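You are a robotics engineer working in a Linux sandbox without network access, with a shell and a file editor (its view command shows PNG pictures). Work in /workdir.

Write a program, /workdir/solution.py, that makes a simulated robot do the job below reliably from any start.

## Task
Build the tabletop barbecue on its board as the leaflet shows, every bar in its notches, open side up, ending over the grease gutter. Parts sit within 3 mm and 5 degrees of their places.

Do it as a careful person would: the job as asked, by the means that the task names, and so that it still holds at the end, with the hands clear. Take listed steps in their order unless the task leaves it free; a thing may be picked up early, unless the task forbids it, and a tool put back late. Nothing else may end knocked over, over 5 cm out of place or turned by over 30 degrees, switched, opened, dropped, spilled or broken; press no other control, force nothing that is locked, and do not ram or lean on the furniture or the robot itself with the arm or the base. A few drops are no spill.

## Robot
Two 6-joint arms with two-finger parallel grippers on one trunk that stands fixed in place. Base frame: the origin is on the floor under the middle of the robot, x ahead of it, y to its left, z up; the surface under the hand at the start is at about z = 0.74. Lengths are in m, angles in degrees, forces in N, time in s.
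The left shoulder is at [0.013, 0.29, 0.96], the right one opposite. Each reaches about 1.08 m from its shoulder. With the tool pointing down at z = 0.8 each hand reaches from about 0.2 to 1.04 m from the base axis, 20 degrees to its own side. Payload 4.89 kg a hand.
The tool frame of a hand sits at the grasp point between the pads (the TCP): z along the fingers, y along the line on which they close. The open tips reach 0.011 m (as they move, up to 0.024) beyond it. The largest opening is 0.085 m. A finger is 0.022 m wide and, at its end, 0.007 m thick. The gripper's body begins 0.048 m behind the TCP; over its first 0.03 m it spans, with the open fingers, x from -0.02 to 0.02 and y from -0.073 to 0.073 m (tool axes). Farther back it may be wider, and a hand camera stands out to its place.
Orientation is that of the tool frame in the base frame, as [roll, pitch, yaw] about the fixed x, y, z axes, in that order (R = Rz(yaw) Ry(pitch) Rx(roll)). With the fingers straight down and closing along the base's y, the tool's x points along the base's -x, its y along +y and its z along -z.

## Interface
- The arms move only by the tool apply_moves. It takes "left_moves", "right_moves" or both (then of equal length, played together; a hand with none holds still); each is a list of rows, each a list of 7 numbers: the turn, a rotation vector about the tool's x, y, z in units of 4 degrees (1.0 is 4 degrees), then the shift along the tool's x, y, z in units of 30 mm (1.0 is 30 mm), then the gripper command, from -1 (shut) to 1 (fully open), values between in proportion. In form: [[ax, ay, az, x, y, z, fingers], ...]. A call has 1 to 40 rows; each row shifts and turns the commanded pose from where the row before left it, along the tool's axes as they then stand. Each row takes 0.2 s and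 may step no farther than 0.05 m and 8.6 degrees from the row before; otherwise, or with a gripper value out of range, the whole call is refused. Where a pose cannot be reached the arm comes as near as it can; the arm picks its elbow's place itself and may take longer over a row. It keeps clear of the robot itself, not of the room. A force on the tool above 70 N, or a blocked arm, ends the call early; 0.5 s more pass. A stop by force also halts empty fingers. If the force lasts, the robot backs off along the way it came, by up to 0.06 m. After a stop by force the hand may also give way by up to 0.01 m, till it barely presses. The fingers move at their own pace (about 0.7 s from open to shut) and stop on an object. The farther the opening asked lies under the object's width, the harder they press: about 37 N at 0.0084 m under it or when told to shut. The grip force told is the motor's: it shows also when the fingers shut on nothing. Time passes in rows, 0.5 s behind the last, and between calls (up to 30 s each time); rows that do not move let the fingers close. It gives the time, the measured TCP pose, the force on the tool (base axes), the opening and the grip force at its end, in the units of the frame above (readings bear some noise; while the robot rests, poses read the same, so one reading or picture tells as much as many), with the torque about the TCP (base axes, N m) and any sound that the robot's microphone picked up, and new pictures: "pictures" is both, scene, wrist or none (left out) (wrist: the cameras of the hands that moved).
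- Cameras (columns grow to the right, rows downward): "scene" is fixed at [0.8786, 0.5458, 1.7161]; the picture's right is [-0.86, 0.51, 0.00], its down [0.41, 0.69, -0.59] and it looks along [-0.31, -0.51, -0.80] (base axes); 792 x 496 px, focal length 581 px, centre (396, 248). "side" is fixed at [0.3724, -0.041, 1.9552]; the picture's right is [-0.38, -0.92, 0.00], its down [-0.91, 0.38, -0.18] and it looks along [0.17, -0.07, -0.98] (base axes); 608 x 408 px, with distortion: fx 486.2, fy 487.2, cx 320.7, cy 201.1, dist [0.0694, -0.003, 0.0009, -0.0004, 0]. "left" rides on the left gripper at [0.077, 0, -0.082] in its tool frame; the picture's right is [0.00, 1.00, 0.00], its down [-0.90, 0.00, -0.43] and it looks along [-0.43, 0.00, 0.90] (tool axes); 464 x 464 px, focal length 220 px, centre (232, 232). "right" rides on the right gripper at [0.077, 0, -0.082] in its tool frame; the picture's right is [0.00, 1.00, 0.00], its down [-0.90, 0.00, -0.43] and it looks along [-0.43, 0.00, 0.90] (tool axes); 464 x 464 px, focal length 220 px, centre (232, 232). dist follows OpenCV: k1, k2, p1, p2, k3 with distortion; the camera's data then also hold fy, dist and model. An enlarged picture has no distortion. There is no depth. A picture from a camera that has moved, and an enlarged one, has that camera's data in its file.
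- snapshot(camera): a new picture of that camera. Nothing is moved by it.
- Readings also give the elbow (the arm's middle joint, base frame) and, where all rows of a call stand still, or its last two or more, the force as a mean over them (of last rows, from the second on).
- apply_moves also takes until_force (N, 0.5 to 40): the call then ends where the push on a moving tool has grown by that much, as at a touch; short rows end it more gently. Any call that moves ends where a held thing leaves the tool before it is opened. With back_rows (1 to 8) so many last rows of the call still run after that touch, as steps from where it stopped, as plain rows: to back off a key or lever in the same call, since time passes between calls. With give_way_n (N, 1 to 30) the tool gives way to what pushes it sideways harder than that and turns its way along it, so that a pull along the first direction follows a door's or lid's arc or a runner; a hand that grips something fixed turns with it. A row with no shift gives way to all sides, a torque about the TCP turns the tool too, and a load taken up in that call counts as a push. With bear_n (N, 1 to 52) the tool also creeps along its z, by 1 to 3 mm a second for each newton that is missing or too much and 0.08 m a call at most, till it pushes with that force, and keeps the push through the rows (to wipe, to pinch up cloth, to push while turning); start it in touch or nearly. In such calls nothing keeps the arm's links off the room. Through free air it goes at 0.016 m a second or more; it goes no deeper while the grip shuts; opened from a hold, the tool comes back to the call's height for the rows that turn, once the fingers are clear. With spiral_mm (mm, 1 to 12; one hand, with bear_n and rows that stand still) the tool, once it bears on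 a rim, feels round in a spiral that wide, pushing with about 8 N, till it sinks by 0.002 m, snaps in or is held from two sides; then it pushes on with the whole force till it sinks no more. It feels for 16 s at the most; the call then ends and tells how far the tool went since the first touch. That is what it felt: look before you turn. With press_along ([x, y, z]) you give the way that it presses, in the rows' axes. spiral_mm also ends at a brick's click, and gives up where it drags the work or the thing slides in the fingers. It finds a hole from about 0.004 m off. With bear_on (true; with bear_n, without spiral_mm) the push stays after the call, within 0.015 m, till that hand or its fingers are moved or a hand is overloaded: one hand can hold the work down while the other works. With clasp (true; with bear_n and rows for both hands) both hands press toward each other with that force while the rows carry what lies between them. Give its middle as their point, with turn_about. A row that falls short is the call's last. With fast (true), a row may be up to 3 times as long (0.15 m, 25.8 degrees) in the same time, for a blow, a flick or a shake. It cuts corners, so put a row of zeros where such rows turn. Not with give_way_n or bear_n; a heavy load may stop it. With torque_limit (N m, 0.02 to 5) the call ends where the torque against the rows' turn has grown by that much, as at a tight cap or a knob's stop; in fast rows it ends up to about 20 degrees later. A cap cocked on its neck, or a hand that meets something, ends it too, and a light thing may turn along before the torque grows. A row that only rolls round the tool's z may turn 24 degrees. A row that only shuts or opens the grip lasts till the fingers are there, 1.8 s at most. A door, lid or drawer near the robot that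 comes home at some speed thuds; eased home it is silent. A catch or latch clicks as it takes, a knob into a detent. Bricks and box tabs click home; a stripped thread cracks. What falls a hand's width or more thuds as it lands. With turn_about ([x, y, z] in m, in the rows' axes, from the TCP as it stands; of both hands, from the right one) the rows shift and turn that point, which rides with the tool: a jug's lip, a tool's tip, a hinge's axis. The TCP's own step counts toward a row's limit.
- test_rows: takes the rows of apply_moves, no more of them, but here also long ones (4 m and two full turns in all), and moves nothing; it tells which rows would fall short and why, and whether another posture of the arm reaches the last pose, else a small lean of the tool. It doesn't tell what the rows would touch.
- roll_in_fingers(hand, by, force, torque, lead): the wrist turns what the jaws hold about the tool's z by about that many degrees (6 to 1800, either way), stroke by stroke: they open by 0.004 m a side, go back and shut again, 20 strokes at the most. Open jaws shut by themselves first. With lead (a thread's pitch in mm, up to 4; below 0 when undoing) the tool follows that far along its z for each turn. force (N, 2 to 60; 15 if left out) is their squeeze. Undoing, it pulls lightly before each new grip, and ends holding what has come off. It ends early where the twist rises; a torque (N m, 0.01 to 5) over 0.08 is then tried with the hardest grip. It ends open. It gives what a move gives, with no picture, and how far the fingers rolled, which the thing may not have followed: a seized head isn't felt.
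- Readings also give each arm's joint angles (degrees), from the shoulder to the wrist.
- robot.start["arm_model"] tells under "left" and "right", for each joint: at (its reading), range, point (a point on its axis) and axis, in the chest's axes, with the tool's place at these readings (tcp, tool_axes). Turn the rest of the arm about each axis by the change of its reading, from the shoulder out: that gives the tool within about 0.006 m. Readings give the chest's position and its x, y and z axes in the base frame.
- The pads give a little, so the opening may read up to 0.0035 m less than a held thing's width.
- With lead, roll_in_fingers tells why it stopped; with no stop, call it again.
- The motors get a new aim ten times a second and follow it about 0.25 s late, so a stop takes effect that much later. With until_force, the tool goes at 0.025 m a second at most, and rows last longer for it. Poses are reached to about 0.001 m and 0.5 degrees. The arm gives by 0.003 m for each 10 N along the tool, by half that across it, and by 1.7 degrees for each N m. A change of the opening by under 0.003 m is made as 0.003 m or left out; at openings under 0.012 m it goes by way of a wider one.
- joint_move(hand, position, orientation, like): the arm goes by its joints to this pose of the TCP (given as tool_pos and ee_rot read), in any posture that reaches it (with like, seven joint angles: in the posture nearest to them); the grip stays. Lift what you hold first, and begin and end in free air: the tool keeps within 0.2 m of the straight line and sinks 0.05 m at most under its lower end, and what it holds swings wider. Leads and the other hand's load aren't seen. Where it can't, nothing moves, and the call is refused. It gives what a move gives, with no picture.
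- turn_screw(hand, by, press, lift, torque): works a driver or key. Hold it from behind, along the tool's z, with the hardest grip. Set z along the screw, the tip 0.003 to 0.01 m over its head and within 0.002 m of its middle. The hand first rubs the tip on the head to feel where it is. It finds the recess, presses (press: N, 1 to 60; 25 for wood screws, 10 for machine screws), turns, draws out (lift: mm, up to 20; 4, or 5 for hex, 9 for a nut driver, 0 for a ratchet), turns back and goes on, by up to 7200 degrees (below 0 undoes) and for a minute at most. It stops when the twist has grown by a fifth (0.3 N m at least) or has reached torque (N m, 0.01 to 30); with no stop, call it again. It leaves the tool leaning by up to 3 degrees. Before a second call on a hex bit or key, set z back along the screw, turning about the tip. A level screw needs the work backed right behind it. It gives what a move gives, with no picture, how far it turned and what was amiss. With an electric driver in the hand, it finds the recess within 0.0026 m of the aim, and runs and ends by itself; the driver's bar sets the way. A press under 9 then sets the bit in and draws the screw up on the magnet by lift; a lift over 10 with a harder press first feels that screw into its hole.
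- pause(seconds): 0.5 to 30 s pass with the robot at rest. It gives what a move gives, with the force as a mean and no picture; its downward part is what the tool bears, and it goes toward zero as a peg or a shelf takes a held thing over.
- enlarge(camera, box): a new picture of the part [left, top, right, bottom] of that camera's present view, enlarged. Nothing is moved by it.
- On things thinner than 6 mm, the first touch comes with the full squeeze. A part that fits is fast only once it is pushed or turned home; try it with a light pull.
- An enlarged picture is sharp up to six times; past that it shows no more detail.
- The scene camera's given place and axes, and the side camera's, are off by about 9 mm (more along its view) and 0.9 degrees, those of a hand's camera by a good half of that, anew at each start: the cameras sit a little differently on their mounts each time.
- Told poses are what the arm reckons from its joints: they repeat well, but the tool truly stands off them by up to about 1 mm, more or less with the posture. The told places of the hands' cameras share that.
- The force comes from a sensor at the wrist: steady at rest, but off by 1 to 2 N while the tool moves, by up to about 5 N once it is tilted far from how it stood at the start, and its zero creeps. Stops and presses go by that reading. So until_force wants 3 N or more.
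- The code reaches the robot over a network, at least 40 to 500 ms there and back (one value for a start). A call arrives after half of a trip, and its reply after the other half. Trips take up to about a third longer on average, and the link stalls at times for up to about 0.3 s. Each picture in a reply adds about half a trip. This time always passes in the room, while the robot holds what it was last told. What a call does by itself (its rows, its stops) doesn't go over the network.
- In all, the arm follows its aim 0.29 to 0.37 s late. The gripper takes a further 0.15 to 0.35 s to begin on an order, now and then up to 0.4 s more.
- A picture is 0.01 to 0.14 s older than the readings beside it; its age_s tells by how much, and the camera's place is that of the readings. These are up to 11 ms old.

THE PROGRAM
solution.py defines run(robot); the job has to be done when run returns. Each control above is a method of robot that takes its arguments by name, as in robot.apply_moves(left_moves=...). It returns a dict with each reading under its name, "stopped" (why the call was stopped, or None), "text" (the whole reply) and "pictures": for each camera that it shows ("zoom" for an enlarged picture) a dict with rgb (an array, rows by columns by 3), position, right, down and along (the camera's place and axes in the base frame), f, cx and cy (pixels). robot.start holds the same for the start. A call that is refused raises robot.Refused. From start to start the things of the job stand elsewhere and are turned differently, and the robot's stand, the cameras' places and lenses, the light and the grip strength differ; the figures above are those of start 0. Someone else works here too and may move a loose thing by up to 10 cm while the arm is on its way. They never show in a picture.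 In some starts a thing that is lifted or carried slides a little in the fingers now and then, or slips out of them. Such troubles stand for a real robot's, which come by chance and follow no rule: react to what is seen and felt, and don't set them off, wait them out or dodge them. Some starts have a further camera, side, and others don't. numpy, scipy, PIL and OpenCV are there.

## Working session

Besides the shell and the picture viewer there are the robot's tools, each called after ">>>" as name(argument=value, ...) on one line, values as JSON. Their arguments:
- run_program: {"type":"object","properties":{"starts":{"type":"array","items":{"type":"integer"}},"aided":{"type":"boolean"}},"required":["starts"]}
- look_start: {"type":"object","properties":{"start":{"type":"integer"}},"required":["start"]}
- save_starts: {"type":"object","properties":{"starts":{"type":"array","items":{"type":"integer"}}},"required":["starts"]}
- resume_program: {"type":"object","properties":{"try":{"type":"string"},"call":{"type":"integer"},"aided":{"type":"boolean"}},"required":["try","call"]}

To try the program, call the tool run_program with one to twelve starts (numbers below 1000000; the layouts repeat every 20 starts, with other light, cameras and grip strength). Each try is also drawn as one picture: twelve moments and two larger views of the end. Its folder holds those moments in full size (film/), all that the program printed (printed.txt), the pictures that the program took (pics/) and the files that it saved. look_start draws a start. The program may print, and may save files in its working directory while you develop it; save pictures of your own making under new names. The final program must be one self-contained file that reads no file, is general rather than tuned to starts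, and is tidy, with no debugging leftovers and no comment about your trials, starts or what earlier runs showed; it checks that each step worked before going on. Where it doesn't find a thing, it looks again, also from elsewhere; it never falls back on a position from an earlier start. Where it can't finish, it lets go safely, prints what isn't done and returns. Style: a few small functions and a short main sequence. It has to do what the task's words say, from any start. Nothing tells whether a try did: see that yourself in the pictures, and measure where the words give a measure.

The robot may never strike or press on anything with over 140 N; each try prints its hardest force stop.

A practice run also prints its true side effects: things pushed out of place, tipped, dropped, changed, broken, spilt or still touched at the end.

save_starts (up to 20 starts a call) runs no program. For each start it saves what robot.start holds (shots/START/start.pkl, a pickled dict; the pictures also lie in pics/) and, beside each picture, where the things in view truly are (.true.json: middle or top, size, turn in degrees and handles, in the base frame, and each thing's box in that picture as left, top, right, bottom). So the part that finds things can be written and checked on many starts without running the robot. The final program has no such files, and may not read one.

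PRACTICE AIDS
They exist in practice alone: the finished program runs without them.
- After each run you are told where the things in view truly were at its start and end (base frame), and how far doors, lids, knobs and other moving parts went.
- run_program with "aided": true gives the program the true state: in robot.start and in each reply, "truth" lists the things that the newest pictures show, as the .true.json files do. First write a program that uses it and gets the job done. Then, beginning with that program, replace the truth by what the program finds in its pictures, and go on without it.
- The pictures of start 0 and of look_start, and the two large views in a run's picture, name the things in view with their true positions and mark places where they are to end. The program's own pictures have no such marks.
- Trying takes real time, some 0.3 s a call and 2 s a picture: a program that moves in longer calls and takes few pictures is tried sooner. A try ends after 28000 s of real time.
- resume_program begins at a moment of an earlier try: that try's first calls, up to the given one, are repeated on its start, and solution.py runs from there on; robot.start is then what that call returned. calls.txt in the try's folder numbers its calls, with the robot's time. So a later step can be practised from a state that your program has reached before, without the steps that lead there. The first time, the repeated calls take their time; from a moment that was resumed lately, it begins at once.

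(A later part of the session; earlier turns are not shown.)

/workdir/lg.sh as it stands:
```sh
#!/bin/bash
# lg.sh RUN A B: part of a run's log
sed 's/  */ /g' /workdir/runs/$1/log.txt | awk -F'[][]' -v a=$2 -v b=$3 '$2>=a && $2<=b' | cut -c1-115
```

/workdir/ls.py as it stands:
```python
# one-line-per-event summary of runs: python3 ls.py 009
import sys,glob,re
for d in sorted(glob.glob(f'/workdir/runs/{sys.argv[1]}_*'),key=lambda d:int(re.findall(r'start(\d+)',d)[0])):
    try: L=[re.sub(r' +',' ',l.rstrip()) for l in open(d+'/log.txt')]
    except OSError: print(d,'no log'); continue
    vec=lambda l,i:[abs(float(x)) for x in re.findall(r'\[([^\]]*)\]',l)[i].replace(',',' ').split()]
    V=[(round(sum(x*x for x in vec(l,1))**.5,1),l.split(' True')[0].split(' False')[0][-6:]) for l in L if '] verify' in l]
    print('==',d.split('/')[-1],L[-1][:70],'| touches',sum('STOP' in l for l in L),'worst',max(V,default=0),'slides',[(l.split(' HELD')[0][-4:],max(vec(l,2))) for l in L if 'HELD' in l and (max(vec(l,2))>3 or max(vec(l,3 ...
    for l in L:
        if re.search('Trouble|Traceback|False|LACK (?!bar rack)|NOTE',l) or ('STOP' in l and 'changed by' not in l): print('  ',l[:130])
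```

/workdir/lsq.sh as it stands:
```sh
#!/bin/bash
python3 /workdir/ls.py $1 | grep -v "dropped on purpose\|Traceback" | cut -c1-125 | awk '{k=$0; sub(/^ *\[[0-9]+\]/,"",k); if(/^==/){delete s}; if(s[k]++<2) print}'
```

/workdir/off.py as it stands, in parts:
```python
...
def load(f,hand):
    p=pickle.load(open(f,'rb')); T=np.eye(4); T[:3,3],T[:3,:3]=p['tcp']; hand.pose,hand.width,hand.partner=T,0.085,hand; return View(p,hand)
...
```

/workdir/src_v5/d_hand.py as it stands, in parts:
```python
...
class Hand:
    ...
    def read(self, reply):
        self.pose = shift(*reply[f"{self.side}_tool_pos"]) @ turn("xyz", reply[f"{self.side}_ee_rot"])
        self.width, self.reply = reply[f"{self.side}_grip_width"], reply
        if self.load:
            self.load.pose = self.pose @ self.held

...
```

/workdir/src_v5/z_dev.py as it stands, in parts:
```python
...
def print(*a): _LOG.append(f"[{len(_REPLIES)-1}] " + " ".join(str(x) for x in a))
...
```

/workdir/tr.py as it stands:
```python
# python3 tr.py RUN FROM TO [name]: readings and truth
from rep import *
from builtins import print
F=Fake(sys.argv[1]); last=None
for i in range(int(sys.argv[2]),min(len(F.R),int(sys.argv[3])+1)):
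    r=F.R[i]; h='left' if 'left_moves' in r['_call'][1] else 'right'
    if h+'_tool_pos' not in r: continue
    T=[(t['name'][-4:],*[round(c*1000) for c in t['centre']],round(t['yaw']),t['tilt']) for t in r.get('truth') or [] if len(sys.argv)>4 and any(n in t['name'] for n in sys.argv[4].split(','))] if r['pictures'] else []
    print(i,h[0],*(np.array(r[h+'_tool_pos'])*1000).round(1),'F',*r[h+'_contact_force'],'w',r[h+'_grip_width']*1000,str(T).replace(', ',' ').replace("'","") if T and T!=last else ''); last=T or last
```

>>> run_program(starts=[43,46,52,53,54,55,56,57,58,59,60,61], aided=true)

```text
start 43: the program ran to its end; ended at 1086 s after 370 calls; force stops 0; side effects: none; picture: runs/016_start43/film.png
truly, at the start (base frame, m): grill board middle [0.641, -0.11, 0.752], turned -99.0 degrees; grill leg middle [0.832, 0.281, 0.781], turned -72.0 degrees; grill leg middle [0.846, 0.236, 0.781], turned -72.0 degrees; grill leg middle [0.861, 0.19, 0.781], turned -72.0 degrees; grill leg middle [0.876, 0.144, 0.781], turned -72.0 degrees; black firebox middle [0.613, 0.238, 0.769], turned -175.0 degrees; coal grate middle [0.865, -0.1, 0.759], turned -90.0 degrees; notched rail middle [0.701, -0.592, 0.769], turned 30.0 degrees; notched rail middle [0.723, -0.63, 0.769], turned 30.0 degrees; grill bar middle [0.727, -0.311, 0.76], turned -89.0 degrees; grill bar middle [0.728, -0.347, 0.76], turned -89.0 degrees; grill bar middle [0.728, -0.383, 0.76], turned -89.0 degrees; grill bar middle [0.728, -0.419, 0.76], turned -89.0 degrees; grill bar middle [0.729, -0.455, 0.76], turned -89.0 degrees; grill bar middle [0.729, -0.491, 0.76], turned -89.0 degrees; copper grease gutter middle [0.885, -0.431, 0.75], turned -73.0 degrees
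truly, at the end (base frame, m): grill board middle [0.641, -0.11, 0.752], turned -99.0 degrees; grill leg middle [0.602, 0.024, 0.785], turned -98.0 degrees; grill leg middle [0.72, 0.005, 0.785], turned -38.0 degrees; grill leg middle [0.561, -0.225, 0.785], turned -66.0 degrees; grill leg middle [0.68, -0.244, 0.785], turned -99.0 degrees; black firebox middle [0.656, -0.113, 0.835], turned 81.0 degrees; coal grate middle [0.641, -0.111, 0.829], turned -99.0 degrees; notched rail middle [0.692, -0.119, 0.857], turned 81.0 degrees; notched rail middle [0.589, -0.103, 0.861], turned 81.0 degrees; grill bar middle [0.632, -0.201, 0.877], turned -99.0 degrees; grill bar middle [0.638, -0.166, 0.877], turned -99.0 degrees; grill bar middle [0.643, -0.13, 0.877], turned -99.0 degrees; grill bar middle [0.649, -0.095, 0.877], turned -99.0 degrees; grill bar middle [0.657, -0.058, 0.877], turned -99.0 degrees; grill bar middle [0.661, -0.023, 0.877], turned -99.0 degrees; copper grease gutter middle [0.735, -0.126, 0.842], turned 81.0 degrees
[370] The barbecue is built. 371 cpu 190

start 46: the program ran to its end; ended at 938 s after 308 calls; force stops 0; side effects: none; picture: runs/016_start46/film.png
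truly, at the start (base frame, m): grill board middle [0.573, 0.139, 0.752], turned -93.0 degrees; grill leg middle [0.861, 0.49, 0.781], turned -68.0 degrees; grill leg middle [0.879, 0.445, 0.781], turned -68.0 degrees; grill leg middle [0.897, 0.4, 0.781], turned -68.0 degrees; grill leg middle [0.915, 0.356, 0.781], turned -68.0 degrees; black firebox middle [0.627, 0.484, 0.769], turned -8.0 degrees; coal grate middle [0.787, 0.116, 0.759], turned -92.0 degrees; notched rail middle [0.562, -0.376, 0.769], turned -13.0 degrees; notched rail middle [0.552, -0.419, 0.769], turned -13.0 degrees; grill bar middle [0.667, -0.116, 0.76], turned -55.0 degrees; grill bar middle [0.688, -0.145, 0.76], turned -55.0 degrees; grill bar middle [0.709, -0.175, 0.76], turned -55.0 degrees; grill bar middle [0.73, -0.204, 0.76], turned -55.0 degrees; grill bar middle [0.751, -0.234, 0.76], turned -55.0 degrees; grill bar middle [0.771, -0.263, 0.76], turned -55.0 degrees; copper grease gutter middle [0.947, -0.258, 0.75], turned 107.0 degrees
truly, at the end (base frame, m): grill board middle [0.573, 0.139, 0.752], turned -93.0 degrees; grill leg middle [0.52, 0.268, 0.785], turned -93.0 degrees; grill leg middle [0.64, 0.262, 0.785], turned -59.0 degrees; grill leg middle [0.507, 0.016, 0.785], turned -158.0 degrees; grill leg middle [0.627, 0.01, 0.785], turned -93.0 degrees; black firebox middle [0.559, 0.14, 0.835], turned -93.0 degrees; coal grate middle [0.574, 0.139, 0.829], turned -93.0 degrees; notched rail middle [0.523, 0.142, 0.857], turned 87.0 degrees; notched rail middle [0.627, 0.137, 0.861], turned 87.0 degrees; grill bar middle [0.57, 0.231, 0.877], turned -93.0 degrees; grill bar middle [0.568, 0.194, 0.877], turned -93.0 degrees; grill bar middle [0.568, 0.159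, 0.877], turned -93.0 degrees; grill bar middle [0.566, 0.122, 0.877], turned -93.0 degrees; grill bar middle [0.564, 0.086, 0.877], turned -93.0 degrees; grill bar middle [0.562, 0.05, 0.877], turned -93.0 degrees; copper grease gutter middle [0.479, 0.144, 0.842], turned -93.0 degrees
[308] The barbecue is built. 309 cpu 136

start 52: the program ran to its end; ended at 900 s after 295 calls; force stops 0; side effects: none; picture: runs/016_start52/film.png
truly, at the start (base frame, m): grill board middle [0.468, 0.088, 0.752], turned -150.0 degrees; grill leg middle [0.737, 0.502, 0.781], turned -79.0 degrees; grill leg middle [0.746, 0.455, 0.781], turned -79.0 degrees; grill leg middle [0.755, 0.408, 0.781], turned -79.0 degrees; grill leg middle [0.764, 0.361, 0.781], turned -79.0 degrees; black firebox middle [0.516, 0.486, 0.769], turned 66.0 degrees; coal grate middle [0.749, 0.059, 0.759], turned -88.0 degrees; notched rail middle [0.672, -0.443, 0.769], turned -23.0 degrees; notched rail middle [0.654, -0.484, 0.769], turned -23.0 degrees; grill bar middle [0.641, -0.144, 0.76], turned -89.0 degrees; grill bar middle [0.641, -0.18, 0.76], turned -89.0 degrees; grill bar middle [0.507, -0.291, 0.748], turned 175.0 degrees; grill bar middle [0.643, -0.252, 0.76], turned -89.0 degrees; grill bar middle [0.644, -0.288, 0.76], turned -89.0 degrees; grill bar middle [0.644, -0.324, 0.76], turned -89.0 degrees; copper grease gutter middle [0.792, -0.224, 0.75], turned -77.0 degrees
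truly, at the end (base frame, m): grill board middle [0.468, 0.088, 0.752], turned -150.0 degrees; grill leg middle [0.548, 0.203, 0.785], turned -90.0 degrees; grill leg middle [0.607, 0.099, 0.785], turned -150.0 degrees; grill leg middle [0.329, 0.078, 0.785], turned -90.0 degrees; grill leg middle [0.389, -0.027, 0.785], turned -89.0 degrees; black firebox middle [0.477, 0.074, 0.835], turned 30.0 degrees; coal grate middle [0.47, 0.088, 0.829], turned -150.0 degrees; notched rail middle [0.495, 0.043, 0.857], turned 30.0 degrees; notched rail middle [0.443, 0.133, 0.861], turned 30.0 degrees; grill bar middle [0.395, 0.036, 0.877], turned 30.0 degrees; grill bar middle [0.425, 0.054, 0.877], turned 30.0 degrees; grill bar middle [0.457, 0.072, 0.877], turned -150.0 degrees; grill bar middle [0.488, 0.09, 0.877], turned 30.0 degrees; grill bar middle [0.519, 0.108, 0.877], turned 30.0 degrees; grill bar middle [0.551, 0.126, 0.877], turned 29.0 degrees; copper grease gutter middle [0.517, 0.004, 0.842], turned 30.0 degrees
[295] The barbecue is built. 296 cpu 139

start 53: the program ran to its end; ended at 946 s after 311 calls; force stops 0; side effects: none; picture: runs/016_start53/film.png
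truly, at the start (base frame, m): grill board middle [0.515, 0.015, 0.752], turned 82.0 degrees; grill leg middle [0.807, 0.418, 0.781], turned -101.0 degrees; grill leg middle [0.797, 0.371, 0.781], turned -101.0 degrees; grill leg middle [0.788, 0.324, 0.781], turned -101.0 degrees; grill leg middle [0.778, 0.277, 0.781], turned -101.0 degrees; black firebox middle [0.54, 0.409, 0.769], turned -164.0 degrees; coal grate middle [0.762, -0.002, 0.759], turned -90.0 degrees; notched rail middle [0.541, -0.456, 0.769], turned -1.0 degrees; notched rail middle [0.541, -0.5, 0.769], turned -1.0 degrees; grill bar middle [0.638, -0.217, 0.76], turned -88.0 degrees; grill bar middle [0.639, -0.253, 0.76], turned -88.0 degrees; grill bar middle [0.64, -0.289, 0.76], turned -88.0 degrees; grill bar middle [0.655, -0.594, 0.748], turned 72.0 degrees; grill bar middle [0.49, -0.297, 0.748], turned -11.0 degrees; grill bar middle [0.643, -0.397, 0.76], turned -88.0 degrees; copper grease gutter middle [0.885, -0.374, 0.75], turned 174.0 degrees
truly, at the end (base frame, m): grill board middle [0.515, 0.015, 0.752], turned 82.0 degrees; grill leg middle [0.473, 0.148, 0.785], turned -128.0 degrees; grill leg middle [0.591, 0.131, 0.785], turned -128.0 degrees; grill leg middle [0.438, -0.101, 0.785], turned -153.0 degrees; grill leg middle [0.557, -0.118, 0.785], turned -97.0 degrees; black firebox middle [0.53, 0.012, 0.835], turned 82.0 degrees; coal grate middle [0.515, 0.015, 0.829], turned -98.0 degrees; notched rail middle [0.566, 0.006, 0.857], turned 82.0 degrees; notched rail middle [0.463, 0.021, 0.861], turned 82.0 degrees; grill bar middle [0.509, -0.076, 0.877], turned -98.0 degrees; grill bar middle [0.514, -0.041, 0.877], turned -98.0 degrees; grill bar middle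 [0.524, 0.03, 0.877], turned -98.0 degrees; grill bar middle [0.534, 0.102, 0.877], turned 82.0 degrees; grill bar middle [0.52, -0.006, 0.877], turned -98.0 degrees; grill bar middle [0.529, 0.066, 0.877], turned -98.0 degrees; copper grease gutter middle [0.611, 0.001, 0.842], turned -98.0 degrees
[311] The barbecue is built. 312 cpu 153

start 54: the program ran to its end; ended at 982 s after 305 calls; force stops 0; side effects: none; picture: runs/016_start54/film.png
truly, at the start (base frame, m): grill board middle [0.457, 0.101, 0.752], turned 174.0 degrees; grill leg middle [0.748, 0.414, 0.781], turned -62.0 degrees; grill leg middle [0.771, 0.372, 0.781], turned -62.0 degrees; grill leg middle [0.793, 0.329, 0.781], turned -62.0 degrees; grill leg middle [0.816, 0.287, 0.781], turned -62.0 degrees; black firebox middle [0.487, 0.498, 0.769], turned -85.0 degrees; coal grate middle [0.775, 0.102, 0.759], turned -91.0 degrees; notched rail middle [0.615, -0.408, 0.769], turned -6.0 degrees; notched rail middle [0.61, -0.451, 0.769], turned -6.0 degrees; grill bar middle [0.645, -0.099, 0.76], turned -93.0 degrees; grill bar middle [0.643, -0.135, 0.76], turned -93.0 degrees; grill bar middle [0.51, -0.239, 0.748], turned -176.0 degrees; grill bar middle [0.64, -0.206, 0.76], turned -93.0 degrees; grill bar middle [0.638, -0.242, 0.76], turned -93.0 degrees; grill bar middle [0.637, -0.278, 0.76], turned -93.0 degrees; copper grease gutter middle [0.86, -0.293, 0.75], turned 101.0 degrees
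truly, at the end (base frame, m): grill board middle [0.457, 0.101, 0.752], turned 174.0 degrees; grill leg middle [0.338, 0.174, 0.785], turned -65.0 degrees; grill leg middle [0.325, 0.055, 0.785], turned -96.0 degrees; grill leg middle [0.575, 0.028, 0.785], turned -96.0 degrees; grill leg middle [0.588, 0.147, 0.785], turned -65.0 degrees; black firebox middle [0.458, 0.116, 0.835], turned 174.0 degrees; coal grate middle [0.457, 0.1, 0.829], turned -6.0 degrees; notched rail middle [0.463, 0.152, 0.857], turned -6.0 degrees; notched rail middle [0.451, 0.049, 0.861], turned -6.0 degrees; grill bar middle [0.548, 0.099, 0.877], turned -6.0 degrees; grill bar middle [0.512, 0.103, 0.877], turned -6.0 degrees; grill bar middle [0.476, 0.108, 0.877], turned 174.0 degrees; grill bar middle [0.441, 0.111, 0.877], turned -6.0 degrees; grill bar middle [0.405, 0.115, 0.877], turned -6.0 degrees; grill bar middle [0.369, 0.118, 0.877], turned -6.0 degrees; copper grease gutter middle [0.467, 0.196, 0.842], turned 174.0 degrees
[305] The barbecue is built. 306 cpu 152

start 55: the program ran to its end; ended at 902 s after 295 calls; force stops 0; side effects: none; picture: runs/016_start55/film.png
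truly, at the start (base frame, m): grill board middle [0.537, 0.007, 0.752], turned -92.0 degrees; grill leg middle [0.791, 0.431, 0.781], turned -85.0 degrees; grill leg middle [0.795, 0.383, 0.781], turned -85.0 degrees; grill leg middle [0.8, 0.335, 0.781], turned -85.0 degrees; grill leg middle [0.804, 0.288, 0.781], turned -85.0 degrees; black firebox middle [0.561, 0.4, 0.769], turned -127.0 degrees; coal grate middle [0.76, 0.027, 0.759], turned -97.0 degrees; notched rail middle [0.59, -0.467, 0.769], turned 9.0 degrees; notched rail middle [0.597, -0.511, 0.769], turned 9.0 degrees; grill bar middle [0.615, -0.188, 0.76], turned -90.0 degrees; grill bar middle [0.615, -0.224, 0.76], turned -90.0 degrees; grill bar middle [0.487, -0.269, 0.748], turned -4.0 degrees; grill bar middle [0.616, -0.296, 0.76], turned -90.0 degrees; grill bar middle [0.87, -0.319, 0.748], turned 144.0 degrees; grill bar middle [0.616, -0.368, 0.76], turned -90.0 degrees; copper grease gutter middle [0.749, -0.282, 0.75], turned -92.0 degrees
truly, at the end (base frame, m): grill board middle [0.537, 0.007, 0.752], turned -92.0 degrees; grill leg middle [0.482, 0.135, 0.785], turned -122.0 degrees; grill leg middle [0.601, 0.13, 0.785], turned -123.0 degrees; grill leg middle [0.473, -0.117, 0.785], turned -92.0 degrees; grill leg middle [0.593, -0.122, 0.785], turned -92.0 degrees; black firebox middle [0.553, 0.005, 0.835], turned 88.0 degrees; coal grate middle [0.537, 0.006, 0.829], turned -92.0 degrees; notched rail middle [0.589, 0.003, 0.857], turned 88.0 degrees; notched rail middle [0.486, 0.007, 0.861], turned 88.0 degrees; grill bar middle [0.542, -0.085, 0.877], turned -92.0 degrees; grill bar middle [0.544, -0.05, 0.877], turned -92.0 degrees; grill bar middle [0.545,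 -0.014, 0.877], turned -92.0 degrees; grill bar middle [0.546, 0.022, 0.877], turned -93.0 degrees; grill bar middle [0.548, 0.095, 0.877], turned 88.0 degrees; grill bar middle [0.547, 0.059, 0.877], turned -92.0 degrees; copper grease gutter middle [0.633, 0.003, 0.842], turned 88.0 degrees
[295] The barbecue is built. 296 cpu 142

start 56: the program ran to its end; ended at 908 s after 295 calls; force stops 0; side effects: none; picture: runs/016_start56/film.png
truly, at the start (base frame, m): grill board middle [0.545, 0.068, 0.752], turned -169.0 degrees; grill leg middle [0.768, 0.526, 0.781], turned -85.0 degrees; grill leg middle [0.773, 0.478, 0.781], turned -85.0 degrees; grill leg middle [0.777, 0.431, 0.781], turned -85.0 degrees; grill leg middle [0.781, 0.383, 0.781], turned -85.0 degrees; black firebox middle [0.523, 0.383, 0.769], turned -97.0 degrees; coal grate middle [0.816, 0.089, 0.759], turned -92.0 degrees; notched rail middle [0.548, -0.391, 0.769], turned -4.0 degrees; notched rail middle [0.545, -0.435, 0.769], turned -4.0 degrees; grill bar middle [0.704, -0.12, 0.76], turned -92.0 degrees; grill bar middle [0.703, -0.156, 0.76], turned -92.0 degrees; grill bar middle [0.702, -0.192, 0.76], turned -92.0 degrees; grill bar middle [0.7, -0.228, 0.76], turned -92.0 degrees; grill bar middle [0.699, -0.264, 0.76], turned -92.0 degrees; grill bar middle [0.698, -0.3, 0.76], turned -92.0 degrees; copper grease gutter middle [0.979, -0.243, 0.75], turned 60.0 degrees
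truly, at the end (base frame, m): grill board middle [0.545, 0.068, 0.752], turned -169.0 degrees; grill leg middle [0.656, 0.152, 0.785], turned -117.0 degrees; grill leg middle [0.679, 0.034, 0.785], turned -139.0 degrees; grill leg middle [0.409, 0.102, 0.785], turned -143.0 degrees; grill leg middle [0.432, -0.015, 0.785], turned -170.0 degrees; black firebox middle [0.542, 0.082, 0.835], turned -169.0 degrees; coal grate middle [0.545, 0.067, 0.829], turned -168.0 degrees; notched rail middle [0.535, 0.118, 0.857], turned 11.0 degrees; notched rail middle [0.556, 0.016, 0.861], turned 11.0 degrees; grill bar middle [0.632, 0.093, 0.877], turned 11.0 degrees; grill bar middle [0.597, 0.086, 0.877], turned 11.0 degrees; grill bar middle [0.562, 0.079, 0.877], turned 12.0 degrees; grill bar middle [0.526, 0.071, 0.877], turned 11.0 degrees; grill bar middle [0.491, 0.064, 0.877], turned 11.0 degrees; grill bar middle [0.456, 0.057, 0.877], turned 11.0 degrees; copper grease gutter middle [0.526, 0.161, 0.842], turned 11.0 degrees
[295] The barbecue is built. 296 cpu 121

start 57: the program ran to its end; ended at 1074 s after 333 calls; force stops 0; side effects: none; picture: runs/016_start57/film.png
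truly, at the start (base frame, m): grill board middle [0.558, 0.186, 0.752], turned 92.0 degrees; grill leg middle [0.814, 0.608, 0.781], turned -92.0 degrees; grill leg middle [0.813, 0.56, 0.781], turned -92.0 degrees; grill leg middle [0.811, 0.512, 0.781], turned -92.0 degrees; grill leg middle [0.81, 0.464, 0.781], turned -92.0 degrees; black firebox middle [0.589, 0.528, 0.769], turned -100.0 degrees; coal grate middle [0.769, 0.122, 0.759], turned -88.0 degrees; notched rail middle [0.583, -0.313, 0.769], turned -5.0 degrees; notched rail middle [0.58, -0.357, 0.769], turned -5.0 degrees; grill bar middle [0.909, -0.093, 0.748], turned 87.0 degrees; grill bar middle [0.695, -0.096, 0.76], turned -90.0 degrees; grill bar middle [0.758, -0.015, 0.748], turned -87.0 degrees; grill bar middle [0.695, -0.42, 0.748], turned -90.0 degrees; grill bar middle [0.695, -0.204, 0.76], turned -90.0 degrees; grill bar middle [0.517, -0.051, 0.748], turned 87.0 degrees; copper grease gutter middle [0.919, -0.22, 0.75], turned 28.0 degrees
truly, at the end (base frame, m): grill board middle [0.558, 0.186, 0.752], turned 92.0 degrees; grill leg middle [0.494, 0.31, 0.785], turned -118.0 degrees; grill leg middle [0.614, 0.314, 0.785], turned -119.0 degrees; grill leg middle [0.501, 0.059, 0.785], turned -149.0 degrees; grill leg middle [0.621, 0.062, 0.785], turned 177.0 degrees; black firebox middle [0.543, 0.185, 0.835], turned -88.0 degrees; coal grate middle [0.558, 0.186, 0.829], turned -88.0 degrees; notched rail middle [0.506, 0.185, 0.857], turned 92.0 degrees; notched rail middle [0.61, 0.188, 0.861], turned 92.0 degrees; grill bar middle [0.55, 0.169, 0.877], turned 92.0 degrees; grill bar middle [0.549, 0.24, 0.877], turned -89.0 degrees; grill bar middle [0.554, 0.096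, 0.877], turned -88.0 degrees; grill bar middle [0.551, 0.132, 0.877], turned -88.0 degrees; grill bar middle [0.549, 0.204, 0.877], turned -88.0 degrees; grill bar middle [0.548, 0.276, 0.877], turned 92.0 degrees; copper grease gutter middle [0.462, 0.183, 0.842], turned 91.0 degrees
[333] The barbecue is built. 334 cpu 178

start 58: the program ran to its end; ended at 890 s after 296 calls; force stops 0; side effects: none; picture: runs/016_start58/film.png
truly, at the start (base frame, m): grill board middle [0.584, -0.009, 0.752], turned -95.0 degrees; grill leg middle [0.781, 0.375, 0.781], turned -80.0 degrees; grill leg middle [0.789, 0.328, 0.781], turned -80.0 degrees; grill leg middle [0.797, 0.28, 0.781], turned -80.0 degrees; grill leg middle [0.805, 0.233, 0.781], turned -80.0 degrees; black firebox middle [0.595, 0.36, 0.769], turned -107.0 degrees; coal grate middle [0.816, 0.024, 0.759], turned -85.0 degrees; notched rail middle [0.675, -0.514, 0.769], turned -7.0 degrees; notched rail middle [0.67, -0.558, 0.769], turned -7.0 degrees; grill bar middle [0.705, -0.214, 0.76], turned -93.0 degrees; grill bar middle [0.703, -0.25, 0.76], turned -93.0 degrees; grill bar middle [0.7, -0.286, 0.76], turned -93.0 degrees; grill bar middle [0.698, -0.322, 0.76], turned -93.0 degrees; grill bar middle [0.696, -0.358, 0.76], turned -93.0 degrees; grill bar middle [0.694, -0.394, 0.76], turned -93.0 degrees; copper grease gutter middle [0.856, -0.364, 0.75], turned 104.0 degrees
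truly, at the end (base frame, m): grill board middle [0.584, -0.009, 0.752], turned -95.0 degrees; grill leg middle [0.536, 0.121, 0.785], turned -96.0 degrees; grill leg middle [0.655, 0.112, 0.785], turned -65.0 degrees; grill leg middle [0.514, -0.13, 0.785], turned -95.0 degrees; grill leg middle [0.633, -0.139, 0.785], turned -64.0 degrees; black firebox middle [0.6, -0.011, 0.835], turned 85.0 degrees; coal grate middle [0.584, -0.009, 0.829], turned -95.0 degrees; notched rail middle [0.636, -0.015, 0.857], turned 85.0 degrees; notched rail middle [0.532, -0.005, 0.861], turned 85.0 degrees; grill bar middle [0.584, -0.101, 0.877], turned -95.0 degrees; grill bar middle [0.587, -0.065, 0.877], turned -95.0 degrees; grill bar middle [0.59, -0.028, 0.877], turned -95.0 degrees; grill bar middle [0.593, 0.006, 0.877], turned -95.0 degrees; grill bar middle [0.596, 0.042, 0.877], turned -95.0 degrees; grill bar middle [0.6, 0.079, 0.877], turned -95.0 degrees; copper grease gutter middle [0.68, -0.018, 0.842], turned -95.0 degrees
[296] The barbecue is built. 297 cpu 137

start 59: the program ran to its end; ended at 899 s after 294 calls; force stops 0; side effects: none; picture: runs/016_start59/film.png
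truly, at the start (base frame, m): grill board middle [0.597, 0.033, 0.752], turned 4.0 degrees; grill leg middle [0.878, 0.336, 0.781], turned -83.0 degrees; grill leg middle [0.884, 0.288, 0.781], turned -83.0 degrees; grill leg middle [0.889, 0.24, 0.781], turned -83.0 degrees; grill leg middle [0.895, 0.193, 0.781], turned -83.0 degrees; black firebox middle [0.655, 0.385, 0.769], turned -151.0 degrees; coal grate middle [0.862, -0.04, 0.759], turned -90.0 degrees; notched rail middle [0.712, -0.482, 0.769], turned 2.0 degrees; notched rail middle [0.714, -0.526, 0.769], turned 2.0 degrees; grill bar middle [0.645, -0.164, 0.76], turned -78.0 degrees; grill bar middle [0.652, -0.199, 0.76], turned -78.0 degrees; grill bar middle [0.66, -0.235, 0.76], turned -78.0 degrees; grill bar middle [0.667, -0.27, 0.76], turned -78.0 degrees; grill bar middle [0.96, -0.361, 0.748], turned -16.0 degrees; grill bar middle [0.682, -0.34, 0.76], turned -78.0 degrees; copper grease gutter middle [0.846, -0.306, 0.75], turned -65.0 degrees
truly, at the end (base frame, m): grill board middle [0.597, 0.033, 0.752], turned 4.0 degrees; grill leg middle [0.718, 0.103, 0.785], turned -116.0 degrees; grill leg middle [0.727, -0.016, 0.785], turned -85.0 degrees; grill leg middle [0.467, 0.083, 0.785], turned -84.0 degrees; grill leg middle [0.476, -0.036, 0.785], turned -85.0 degrees; black firebox middle [0.596, 0.048, 0.835], turned -175.0 degrees; coal grate middle [0.598, 0.033, 0.829], turned 5.0 degrees; notched rail middle [0.594, 0.085, 0.857], turned 5.0 degrees; notched rail middle [0.602, -0.019, 0.861], turned 5.0 degrees; grill bar middle [0.687, 0.048, 0.877], turned 4.0 degrees; grill bar middle [0.652, 0.045, 0.877], turned 5.0 degrees; grill bar middle [0.616, 0.042, 0.877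], turned 5.0 degrees; grill bar middle [0.58, 0.039, 0.877], turned 5.0 degrees; grill bar middle [0.508, 0.033, 0.877], turned 4.0 degrees; grill bar middle [0.544, 0.036, 0.877], turned 5.0 degrees; copper grease gutter middle [0.59, 0.128, 0.842], turned 5.0 degrees
[294] The barbecue is built. 295 cpu 138

start 60: the program ran to its end; ended at 1139 s after 349 calls; force stops 0; side effects: none; picture: runs/016_start60/film.png
truly, at the start (base frame, m): grill board middle [0.499, -0.048, 0.752], turned -82.0 degrees; grill leg middle [0.748, 0.29, 0.781], turned -73.0 degrees; grill leg middle [0.762, 0.244, 0.781], turned -73.0 degrees; grill leg middle [0.776, 0.198, 0.781], turned -73.0 degrees; grill leg middle [0.79, 0.152, 0.781], turned -73.0 degrees; black firebox middle [0.529, 0.32, 0.769], turned -70.0 degrees; coal grate middle [0.761, -0.03, 0.759], turned -95.0 degrees; notched rail middle [0.621, -0.547, 0.769], turned -25.0 degrees; notched rail middle [0.602, -0.587, 0.769], turned -25.0 degrees; grill bar middle [0.625, -0.271, 0.76], turned -92.0 degrees; grill bar middle [0.624, -0.307, 0.76], turned -92.0 degrees; grill bar middle [0.623, -0.343, 0.76], turned -92.0 degrees; grill bar middle [0.622, -0.379, 0.76], turned -92.0 degrees; grill bar middle [0.621, -0.415, 0.76], turned -92.0 degrees; grill bar middle [0.62, -0.451, 0.76], turned -92.0 degrees; copper grease gutter middle [0.827, -0.418, 0.75], turned 126.0 degrees
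truly, at the end (base frame, m): grill board middle [0.502, -0.059, 0.752], turned -84.0 degrees; grill leg middle [0.456, -0.191, 0.785], turned -166.0 degrees; grill leg middle [0.575, -0.178, 0.785], turned -83.0 degrees; grill leg middle [0.429, 0.06, 0.785], turned 13.0 degrees; grill leg middle [0.548, 0.072, 0.785], turned -10.0 degrees; black firebox middle [0.487, -0.061, 0.835], turned -84.0 degrees; coal grate middle [0.503, -0.06, 0.829], turned -84.0 degrees; notched rail middle [0.451, -0.065, 0.857], turned 96.0 degrees; notched rail middle [0.554, -0.054, 0.861], turned 96.0 degrees; grill bar middle [0.485, 0.03, 0.877], turned -84.0 degrees; grill bar middle [0.488, -0.006, 0.877], turned -84.0 degrees; grill bar middle [0.492, -0.043, 0.877], turned -84.0 degrees; grill bar middle [0.496, -0.078, 0.877], turned -84.0 degrees; grill bar middle [0.5, -0.114, 0.877], turned -84.0 degrees; grill bar middle [0.504, -0.15, 0.877], turned -84.0 degrees; copper grease gutter middle [0.407, -0.07, 0.842], turned -84.0 degrees
[349] The barbecue is built. 350 cpu 173

start 61: the program ran to its end; ended at 1339 s after 371 calls; force stops 0; side effects: none; picture: runs/016_start61/film.png
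truly, at the start (base frame, m): grill board middle [0.521, 0.014, 0.752], turned -92.0 degrees; grill leg middle [0.875, 0.383, 0.781], turned -119.0 degrees; grill leg middle [0.852, 0.341, 0.781], turned -119.0 degrees; grill leg middle [0.828, 0.299, 0.781], turned -119.0 degrees; grill leg middle [0.805, 0.257, 0.781], turned -119.0 degrees; black firebox middle [0.464, 0.331, 0.769], turned -168.0 degrees; coal grate middle [0.743, 0.093, 0.759], turned -94.0 degrees; notched rail middle [0.601, -0.464, 0.769], turned 7.0 degrees; notched rail middle [0.607, -0.507, 0.769], turned 7.0 degrees; grill bar middle [0.725, -0.208, 0.759], turned -89.0 degrees; grill bar middle [0.645, -0.246, 0.76], turned -90.0 degrees; grill bar middle [0.491, -0.281, 0.748], turned 18.0 degrees; grill bar middle [0.645, -0.318, 0.76], turned -90.0 degrees; grill bar middle [0.619, -0.594, 0.748], turned -104.0 degrees; grill bar middle [0.645, -0.39, 0.76], turned -90.0 degrees; copper grease gutter middle [0.814, -0.397, 0.75], turned 100.0 degrees
truly, at the end (base frame, m): grill board middle [0.521, 0.014, 0.752], turned -92.0 degrees; grill leg middle [0.465, 0.142, 0.785], turned -15.0 degrees; grill leg middle [0.585, 0.138, 0.785], turned -122.0 degrees; grill leg middle [0.456, -0.109, 0.785], turned -152.0 degrees; grill leg middle [0.577, -0.113, 0.785], turned -157.0 degrees; black firebox middle [0.536, 0.014, 0.835], turned 88.0 degrees; coal grate middle [0.521, 0.015, 0.829], turned -92.0 degrees; notched rail middle [0.573, 0.012, 0.857], turned 88.0 degrees; notched rail middle [0.469, 0.016, 0.861], turned 88.0 degrees; grill bar middle [0.528, -0.004, 0.877], turned -92.0 degrees; grill bar middle [0.527, -0.077, 0.877], turned -92.0 degrees; grill bar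 middle [0.527, -0.04, 0.877], turned 88.0 degrees; grill bar middle [0.529, 0.032, 0.877], turned -92.0 degrees; grill bar middle [0.531, 0.104, 0.877], turned -92.0 degrees; grill bar middle [0.53, 0.067, 0.877], turned -92.0 degrees; copper grease gutter middle [0.618, 0.013, 0.842], turned -92.0 degrees
[371] The barbecue is built. 372 cpu 279
```

```bash
cd /workdir; ./lsq.sh 016; ls runs/016_start43 | head -20
```

```text
== 016_start43 [370] The barbecue is built. | touches 6 worst (2.7, 'fy leg') slides [(' leg', 1.1), (' leg', 0.7), (' leg', 
   [81] verify leg False [-0.3 -2.7 0. ] 0.0
   [81] Trouble: the leg does not sit in its place
   [322] verify grill bar False [-0.4 2.2 0. ] 0.1
   [322] Trouble: the grill bar does not sit in its place
== 016_start46 [308] The barbecue is built. | touches 1 worst (1.7, 'll bar') slides [(' leg', 0.6), (' leg', 0.7)]
   [142] fit grease gutter False [0.73, 0.02] [ 0. -0. 0.] [0. 0. 0.]
   [142] Trouble: the grease gutter is not where it was
== 016_start52 [295] The barbecue is built. | touches 0 worst (1.2, ' grate') slides []
== 016_start53 [311] The barbecue is built. | touches 4 worst (1.5, 'll bar') slides []
   [128] STOP stopped in row 6 (left hand): the held thing left the tool; the comman [[0.6, 0.6, -0.5]]
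   [128] Trouble: the coal grate slipped out of the fingers
== 016_start54 [305] The barbecue is built. | touches 2 worst (2.3, 'll bar') slides []
   [124] fit coal grate False [0.75, 0.26] [ 0. -0. 0.] [ 0. 0. -0.]
   [124] Trouble: the coal grate is not where it was
== 016_start55 [295] The barbecue is built. | touches 3 worst (1.8, 'll bar') slides []
== 016_start56 [295] The barbecue is built. | touches 3 worst (1.0, 'll bar') slides []
== 016_start57 [333] The barbecue is built. | touches 3 worst (1.6, 'll bar') slides [(' leg', 29.0), ('ebox', 4.3), (' bar',
   [127] STOP stopped in row 11 (left hand): the held thing left the tool; the comma [[0.5, 0.7, -0.6]]
   [127] Trouble: the coal grate slipped out of the fingers
   [228] STOP stopped in row 4 (left hand): the held thing left the tool; the comman [[0.0, 0.6, -0.5]]
   [228] Trouble: the grill bar slipped out of the fingers
== 016_start58 [296] The barbecue is built. | touches 3 worst (1.7, 'll bar') slides [('tter', 6.1)]
== 016_start59 [294] The barbecue is built. | touches 3 worst (1.7, 'll bar') slides []
== 016_start60 [349] The barbecue is built. | touches 3 worst (1.3, 'gutter') slides [(' leg', 22.7)]
   [42] fit leg False [0.02, 0.02] [0. 0. 0.] [ 0. 0. -0.]
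   [42] verify leg False [ 0. -0. -0.] 0.0
   [42] Trouble: the leg does not sit in its place
   [66] fit leg False [0.04, 0.03] [ 0. -0. 0.] [0. 0. 0.]
   [66] verify leg False [ 0. -0. 0.] 0.0
   [66] Trouble: the leg does not sit in its place
   [106] NOTE plan leg ('right', 3.0, 16, 'direct')
   [124] NOTE plan leg ('right', 3.0, 16, 'direct')
== 016_start61 [371] The barbecue is built. | touches 3 worst (2.3, 'll bar') slides [('tter', 9.8)]
   [80] STOP stopped in row 10 (left hand): the held thing left the tool; the comma [[-0.9, 0.1, -0.3]]
   [80] Trouble: the leg slipped out of the fingers
   [89] LACK leg 1
   [106] LACK leg 1
   [106] Trouble: no leg is to be had
   [124] NOTE plan leg None
   [124] Trouble: no leg is to be had
   [148] NOTE plan leg ('left', 3.0, 16, 'direct')
calls.txt
film
film.png
log.txt
pics
printed.txt
rec.pkl
solution.py
```

```bash
cd /workdir && ./lg.sh 016_start60 26 135 | grep -v "found\|LACK" | head -60; python3 tr.py 016_start60 28 42 leg,board | cut -c1-200; python3 tr.py 016_start60 55 66 leg,board | cut -c1-200
```

```text
[28] fit leg True [0.41, 0.54] [1.4 0.4 0. ] [0. 0. 0.]
[34] fit leg HELD True [0.34, 0.8] [ 1.4 -0.4 2.8] [ 0. -1.2 0. ]
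[36] fit leg HELD True [0.32, 0.8] [ 1. -0.3 0.4] [ 0. -0.2 0. ]
[36] fit board True [0.94, 0.92] [ 0.5 -0.1 0. ] [0. 0. 0.2]
[42] fit board True [0.38, 0.48] [-0.1 -0.6 0. ] [ 0. 0. -0.7]
[42] fit leg False [0.02, 0.02] [0. 0. 0.] [ 0. 0. -0.]
[42] verify leg False [ 0. -0. -0.] 0.0
[42] Trouble: the leg does not sit in its place
[49] fit grill bar True [0.74, 0.7, 0.8] [ 0. -0.3 0. ] [ 0. 0. -0.]
[49] fit grill bar True [0.67, 0.67, 0.8] [-0.2 -0.5 0. ] [ 0. 0. -0.2]
[52] fit leg True [0.41, 0.52] [ 0.4 -0.2 0. ] [0. 0. 0.]
[58] fit leg HELD True [0.34, 0.72] [ 1.3 -0.3 1.9] [-0.1 -0.3 0. ]
[60] fit leg HELD True [0.25, 0.79] [ 1.7 -0.3 1.5] [-0. -0.3 0. ]
[60] fit board True [0.95, 0.89] [ 2. -0. 0.] [0. 0. 0.1]
[66] fit board True [0.9, 0.94] [ 0.5 -0.5 0. ] [0. 0. 0.2]
[66] fit leg False [0.04, 0.03] [ 0. -0. 0.] [0. 0. 0.]
[66] verify leg False [ 0. -0. 0.] 0.0
[66] Trouble: the leg does not sit in its place
[73] fit grill bar True [0.7, 0.74, 0.83] [ 0.8 -0.9 -0. ] [0. 0. 0.]
[73] fit grill bar True [0.69, 0.68, 0.79] [-0.1 0. 0. ] [ 0. 0. -0.]
[73] fit leg True [0.54, 0.59, 0.47] [ 0. -0.7 0.6] [-0. 0. 0.]
[76] fit leg True [0.47, 0.46] [ 0.1 -0.2 0. ] [0. 0. 0.]
[82] fit leg HELD True [0.33, 0.75] [ 1.4 -0.4 1.7] [-0. -0.2 0. ]
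[84] fit leg HELD True [0.34, 0.73] [ 1.1 -0.2 0.7] [ 0.1 -0.1 0. ]
[84] fit board True [0.94, 0.91] [ 0.4 0.1 -0. ] [0. 0. 0.]
[90] fit board True [0.89, 0.94] [-0.4 -0. 0. ] [ 0. 0. -0.]
[90] fit leg True [0.56, 0.65] [ 0. -0.2 0. ] [0. 0. 0.]
[90] verify leg True [ 0. -0.2 -0. ] 0.0
[92] fit leg True [0.44, 0.52] [0.4 0.3 0. ] [0. 0. 0.]
[98] fit leg HELD True [0.49, 0.76] [ 0.5 -0.4 22.7] [ 0. 0.3 -0. ]
[100] fit leg HELD True [0.39, 0.8] [ 1. -0.1 1.5] [ 0.1 -0.1 -0. ]
[100] fit board True [0.94, 0.93] [-0. 0.4 0. ] [ 0. 0. -0.2]
[106] fit board True [0.94, 0.94] [-0.1 0.1 0. ] [0. 0. 0.]
[106] fit leg True [0.55, 0.56] [-0.2 -0.7 0. ] [ 0. 0. -0.]
[106] verify leg True [-0.5 -0.5 -0. ] 0.0
[106] NOTE plan leg ('right', 3.0, 16, 'direct')
[110] fit leg True [0.51, 0.59] [ 0. -1.2 1.1] [-0.5 0. 0. ]
[116] fit leg HELD True [0.54, 0.59] [-0.3 -0.2 1.6] [-0.1 0.1 0.1]
[118] fit leg HELD True [0.48, 0.64] [-0.7 -0.2 1.1] [-0.1 0.1 0.1]
[118] fit board True [0.96, 0.98] [-0.6 -0.3 0. ] [ 0. 0. -0.1]
[124] fit board True [0.87, 1.0] [ 0.2 -0.2 0. ] [ 0. 0. -0.]
[124] fit leg True [0.52, 0.55] [-0.4 0.3 0. ] [ 0. 0. -0.]
[124] verify leg True [ 0.1 0.5 -0. ] 0.0
[124] NOTE plan leg ('right', 3.0, 16, 'direct')
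[126] fit leg True [0.48, 0.55] [0. 0.2 1.8] [ 0.1 0. -0. ]
[132] fit leg HELD True [0.41, 0.54] [ 0.6 -0.2 0.9] [-0.1 0.2 0.1]
[134] fit leg HELD True [0.46, 0.57] [-0.2 -0.3 0.3] [-0. 0.1 0.1]
[134] fit board True [0.84, 0.74] [-0.5 0. 0. ] [0. 0. 0.1]
28 l 791.0 151.6 846.6 F 0.2 -0.4 0.3 w 32.0 [(oard 499 -48 752 -82 0) ( leg 748 290 781 -73 0) ( leg 762 244 781 -73 0) ( leg 776 198 781 -73 0) ( leg 790 152 781 -73 0)]
29 l 790.2 153.2 801.1 F -0.2 -0.3 0.5 w 32.0 
30 l 790.2 153.2 801.2 F 0.1 -0.3 1.0 w 16.0 
31 l 790.0 153.0 846.0 F 0.3 -0.2 -1.2 w 16.0 
32 l 574.8 -163.6 873.8 F 0.0 -0.1 0.1 w 16.0 [(oard 499 -48 752 -82 0) ( leg 748 290 781 -73 0) ( leg 762 244 781 -73 0) ( leg 776 198 781 -73 0) ( leg 575 -164 854 -112 0)]
33 r 574.6 -338.6 979.2 F -1.0 -0.9 0.4 w 85.2 
35 l 575.2 -164.1 827.3 F 0.5 -0.3 -0.7 w 16.0 [(oard 499 -48 752 -82 0) ( leg 748 290 781 -73 0) ( leg 762 244 781 -73 0) ( leg 776 198 781 -73 0) ( leg 575 -165 807 -112 0)]
37 l 576.1 -163.2 814.2 F 0.2 -0.3 0.1 w 16.0 
38 l 575.9 -163.7 807.7 F 0.1 -0.9 0.0 w 16.0 
39 l 575.6 -163.8 808.0 F 0.5 0.0 0.7 w 32.0 
40 l 575.9 -163.4 852.7 F 0.2 -0.4 -0.4 w 32.0 [(oard 502 -59 752 -84 0) ( leg 748 290 781 -73 0) ( leg 762 244 781 -73 0) ( leg 776 198 781 -73 0) ( leg 536 -150 772 11 90)]
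41 r 419.3 -580.4 1040.2 F 0.3 0.0 -0.1 w 85.2 
42 l 538.8 -230.9 907.8 F 0.4 0.0 0.0 w 32.0 
55 l 776.0 198.8 846.1 F -0.2 -0.3 -1.0 w 16.0 
56 l 574.2 -179.7 873.7 F 0.0 -0.7 -0.4 w 16.0 [(oard 502 -59 752 -84 0) ( leg 748 290 781 -73 0) ( leg 762 244 781 -73 0) ( leg 574 -180 853 -115 0) ( leg 536 -150 772 11 90)]
57 r 571.2 -354.6 979.0 F -1.6 -0.8 0.5 w 85.2 
59 l 575.5 -179.4 827.5 F 0.0 -0.7 -0.1 w 16.0 [(oard 502 -59 752 -84 0) ( leg 748 290 781 -73 0) ( leg 762 244 781 -73 0) ( leg 575 -180 807 -114 0) ( leg 536 -150 772 11 90)]
61 l 575.0 -177.5 813.8 F 0.4 -0.5 0.0 w 16.0 
62 l 574.7 -177.7 808.7 F 0.0 -0.5 -0.3 w 16.0 
63 l 574.7 -177.7 808.7 F 0.2 -0.6 0.6 w 32.0 
64 l 574.7 -177.4 853.7 F 0.4 -0.4 -0.6 w 32.0 [(oard 502 -59 752 -84 0) ( leg 748 290 781 -73 0) ( leg 762 244 781 -73 0) ( leg 829 -169 748 24 90) ( leg 537 -150 772 11 90)]
65 r 418.4 -579.9 1040.9 F 0.3 0.6 0.1 w 85.2 
66 l 534.9 -244.0 908.3 F 0.4 0.3 0.0 w 32.0 
```

```bash
cd /workdir; cat > t25.py <<'EOF'
# leg releases: height above the seat from the tool's travel, and outcome
import pickle,glob,re,sys,numpy as np
rows=[]
for d in sorted(sum((glob.glob('runs/'+g) for g in sys.argv[1:]),[])):
    try: R,F=pickle.load(open(d+'/rec.pkl','rb')); L=open(d+'/log.txt').read()
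    except OSError: continue
    V=[(int(a),b) for a,b in re.findall(r'\[(\d+)\] +fit leg +(True|False)[^\n]*\n\[\d+\] verify leg',L)]
    for h in ('left','right'):
        g=None; last=None
        for i,r in enumerate(R):
            if h+'_moves' not in r['_call'][1]: continue
            w=r[h+'_grip_width']*1000; c=r['_call'][1][h+'_moves'][0][6]
            if c==-1 and g is None: g=(i,r[h+'_tool_pos'][2]*1000,w)
            elif c!=-1 and g:
                ok=[b for a,b in V if i<a<=i+4]
                if ok and 795<g[1]<806: rows.append((round(last[h+'_tool_pos'][2]*1000-g[1]-4,1),'T' if last['stopped'] else '',ok[0],d[5:],i))
                g=None
            last=r
print(len(rows)); print(' '.join(f'{a}{t}'+('' if ok=='True' else f'[X {d} {i}]') for a,t,ok,d,i in sorted(rows)))
EOF
python3 t25.py '009_*' '01[0-6]_*'
```

```text
185
-3.9 -0.5 -0.4 -0.4 -0.4 -0.4 -0.4 -0.4T -0.3 -0.3 -0.3 -0.3 -0.3T -0.2 -0.2 -0.2 -0.2 -0.2 -0.2 -0.2 -0.2 -0.2 -0.2 -0.2 -0.2 -0.2 -0.2T -0.1 -0.1 -0.1 -0.1 -0.1 -0.1 -0.1 -0.1 -0.1 -0.1 -0.1 -0.1 -0.1 -0.1 -0.1 -0.1 -0.1 -0.1T -0.1T 0.0[X 015_start43 173] 0.0 0.0 0.0 0.0 0.0 0.0 0.0 0.0 0.0 0.0 0.0 0.0 0.0 0.0 0.0 0.0 0.0 0.0 0.0 0.0 0.0 0.0 0.0 0.0 0.0 0.0 0.0 0.0 0.0 0.0 0.0 0.0 0.0 0.0 0.0 0.0T 0.0T 0.1 0.1 0.1 0.1 0.1 0.1 0.1 0.1 0.1 0.1 0.1 0.1 0.1 0.1 0.1 0.1 0.1 0.1 0.1 0.1 0.1 0.1 0.1 0.1 0.1 0.1 0.1 0.1 0.1 0.1 0.1 0.1 0.1 0.1 0.1 0.1 0.1 0.1 0.1 0.1T 0.2 0.2 0.2 0.2 0.2 0.2 0.2 0.2 0.2 0.2 0.2 0.2 0.2 0.2 0.2 0.2 0.2 0.2 0.2 0.2 0.2 0.2 0.2 0.3 0.3 0.3 0.3 0.3 0.3 0.3 0.3 0.3 0.3 0.3 0.3 0.4 0.4 0.4 0.4 0.4 0.4 0.5 0.5 0.5 0.5 0.6 0.6 0.9 1.3 1.3 1.3 1.6 1.8 2.4 2.5[X 016_start60 39] 3.3[X 016_start60 63] 12.0 13.6 17.3T 22.8 29.4
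```

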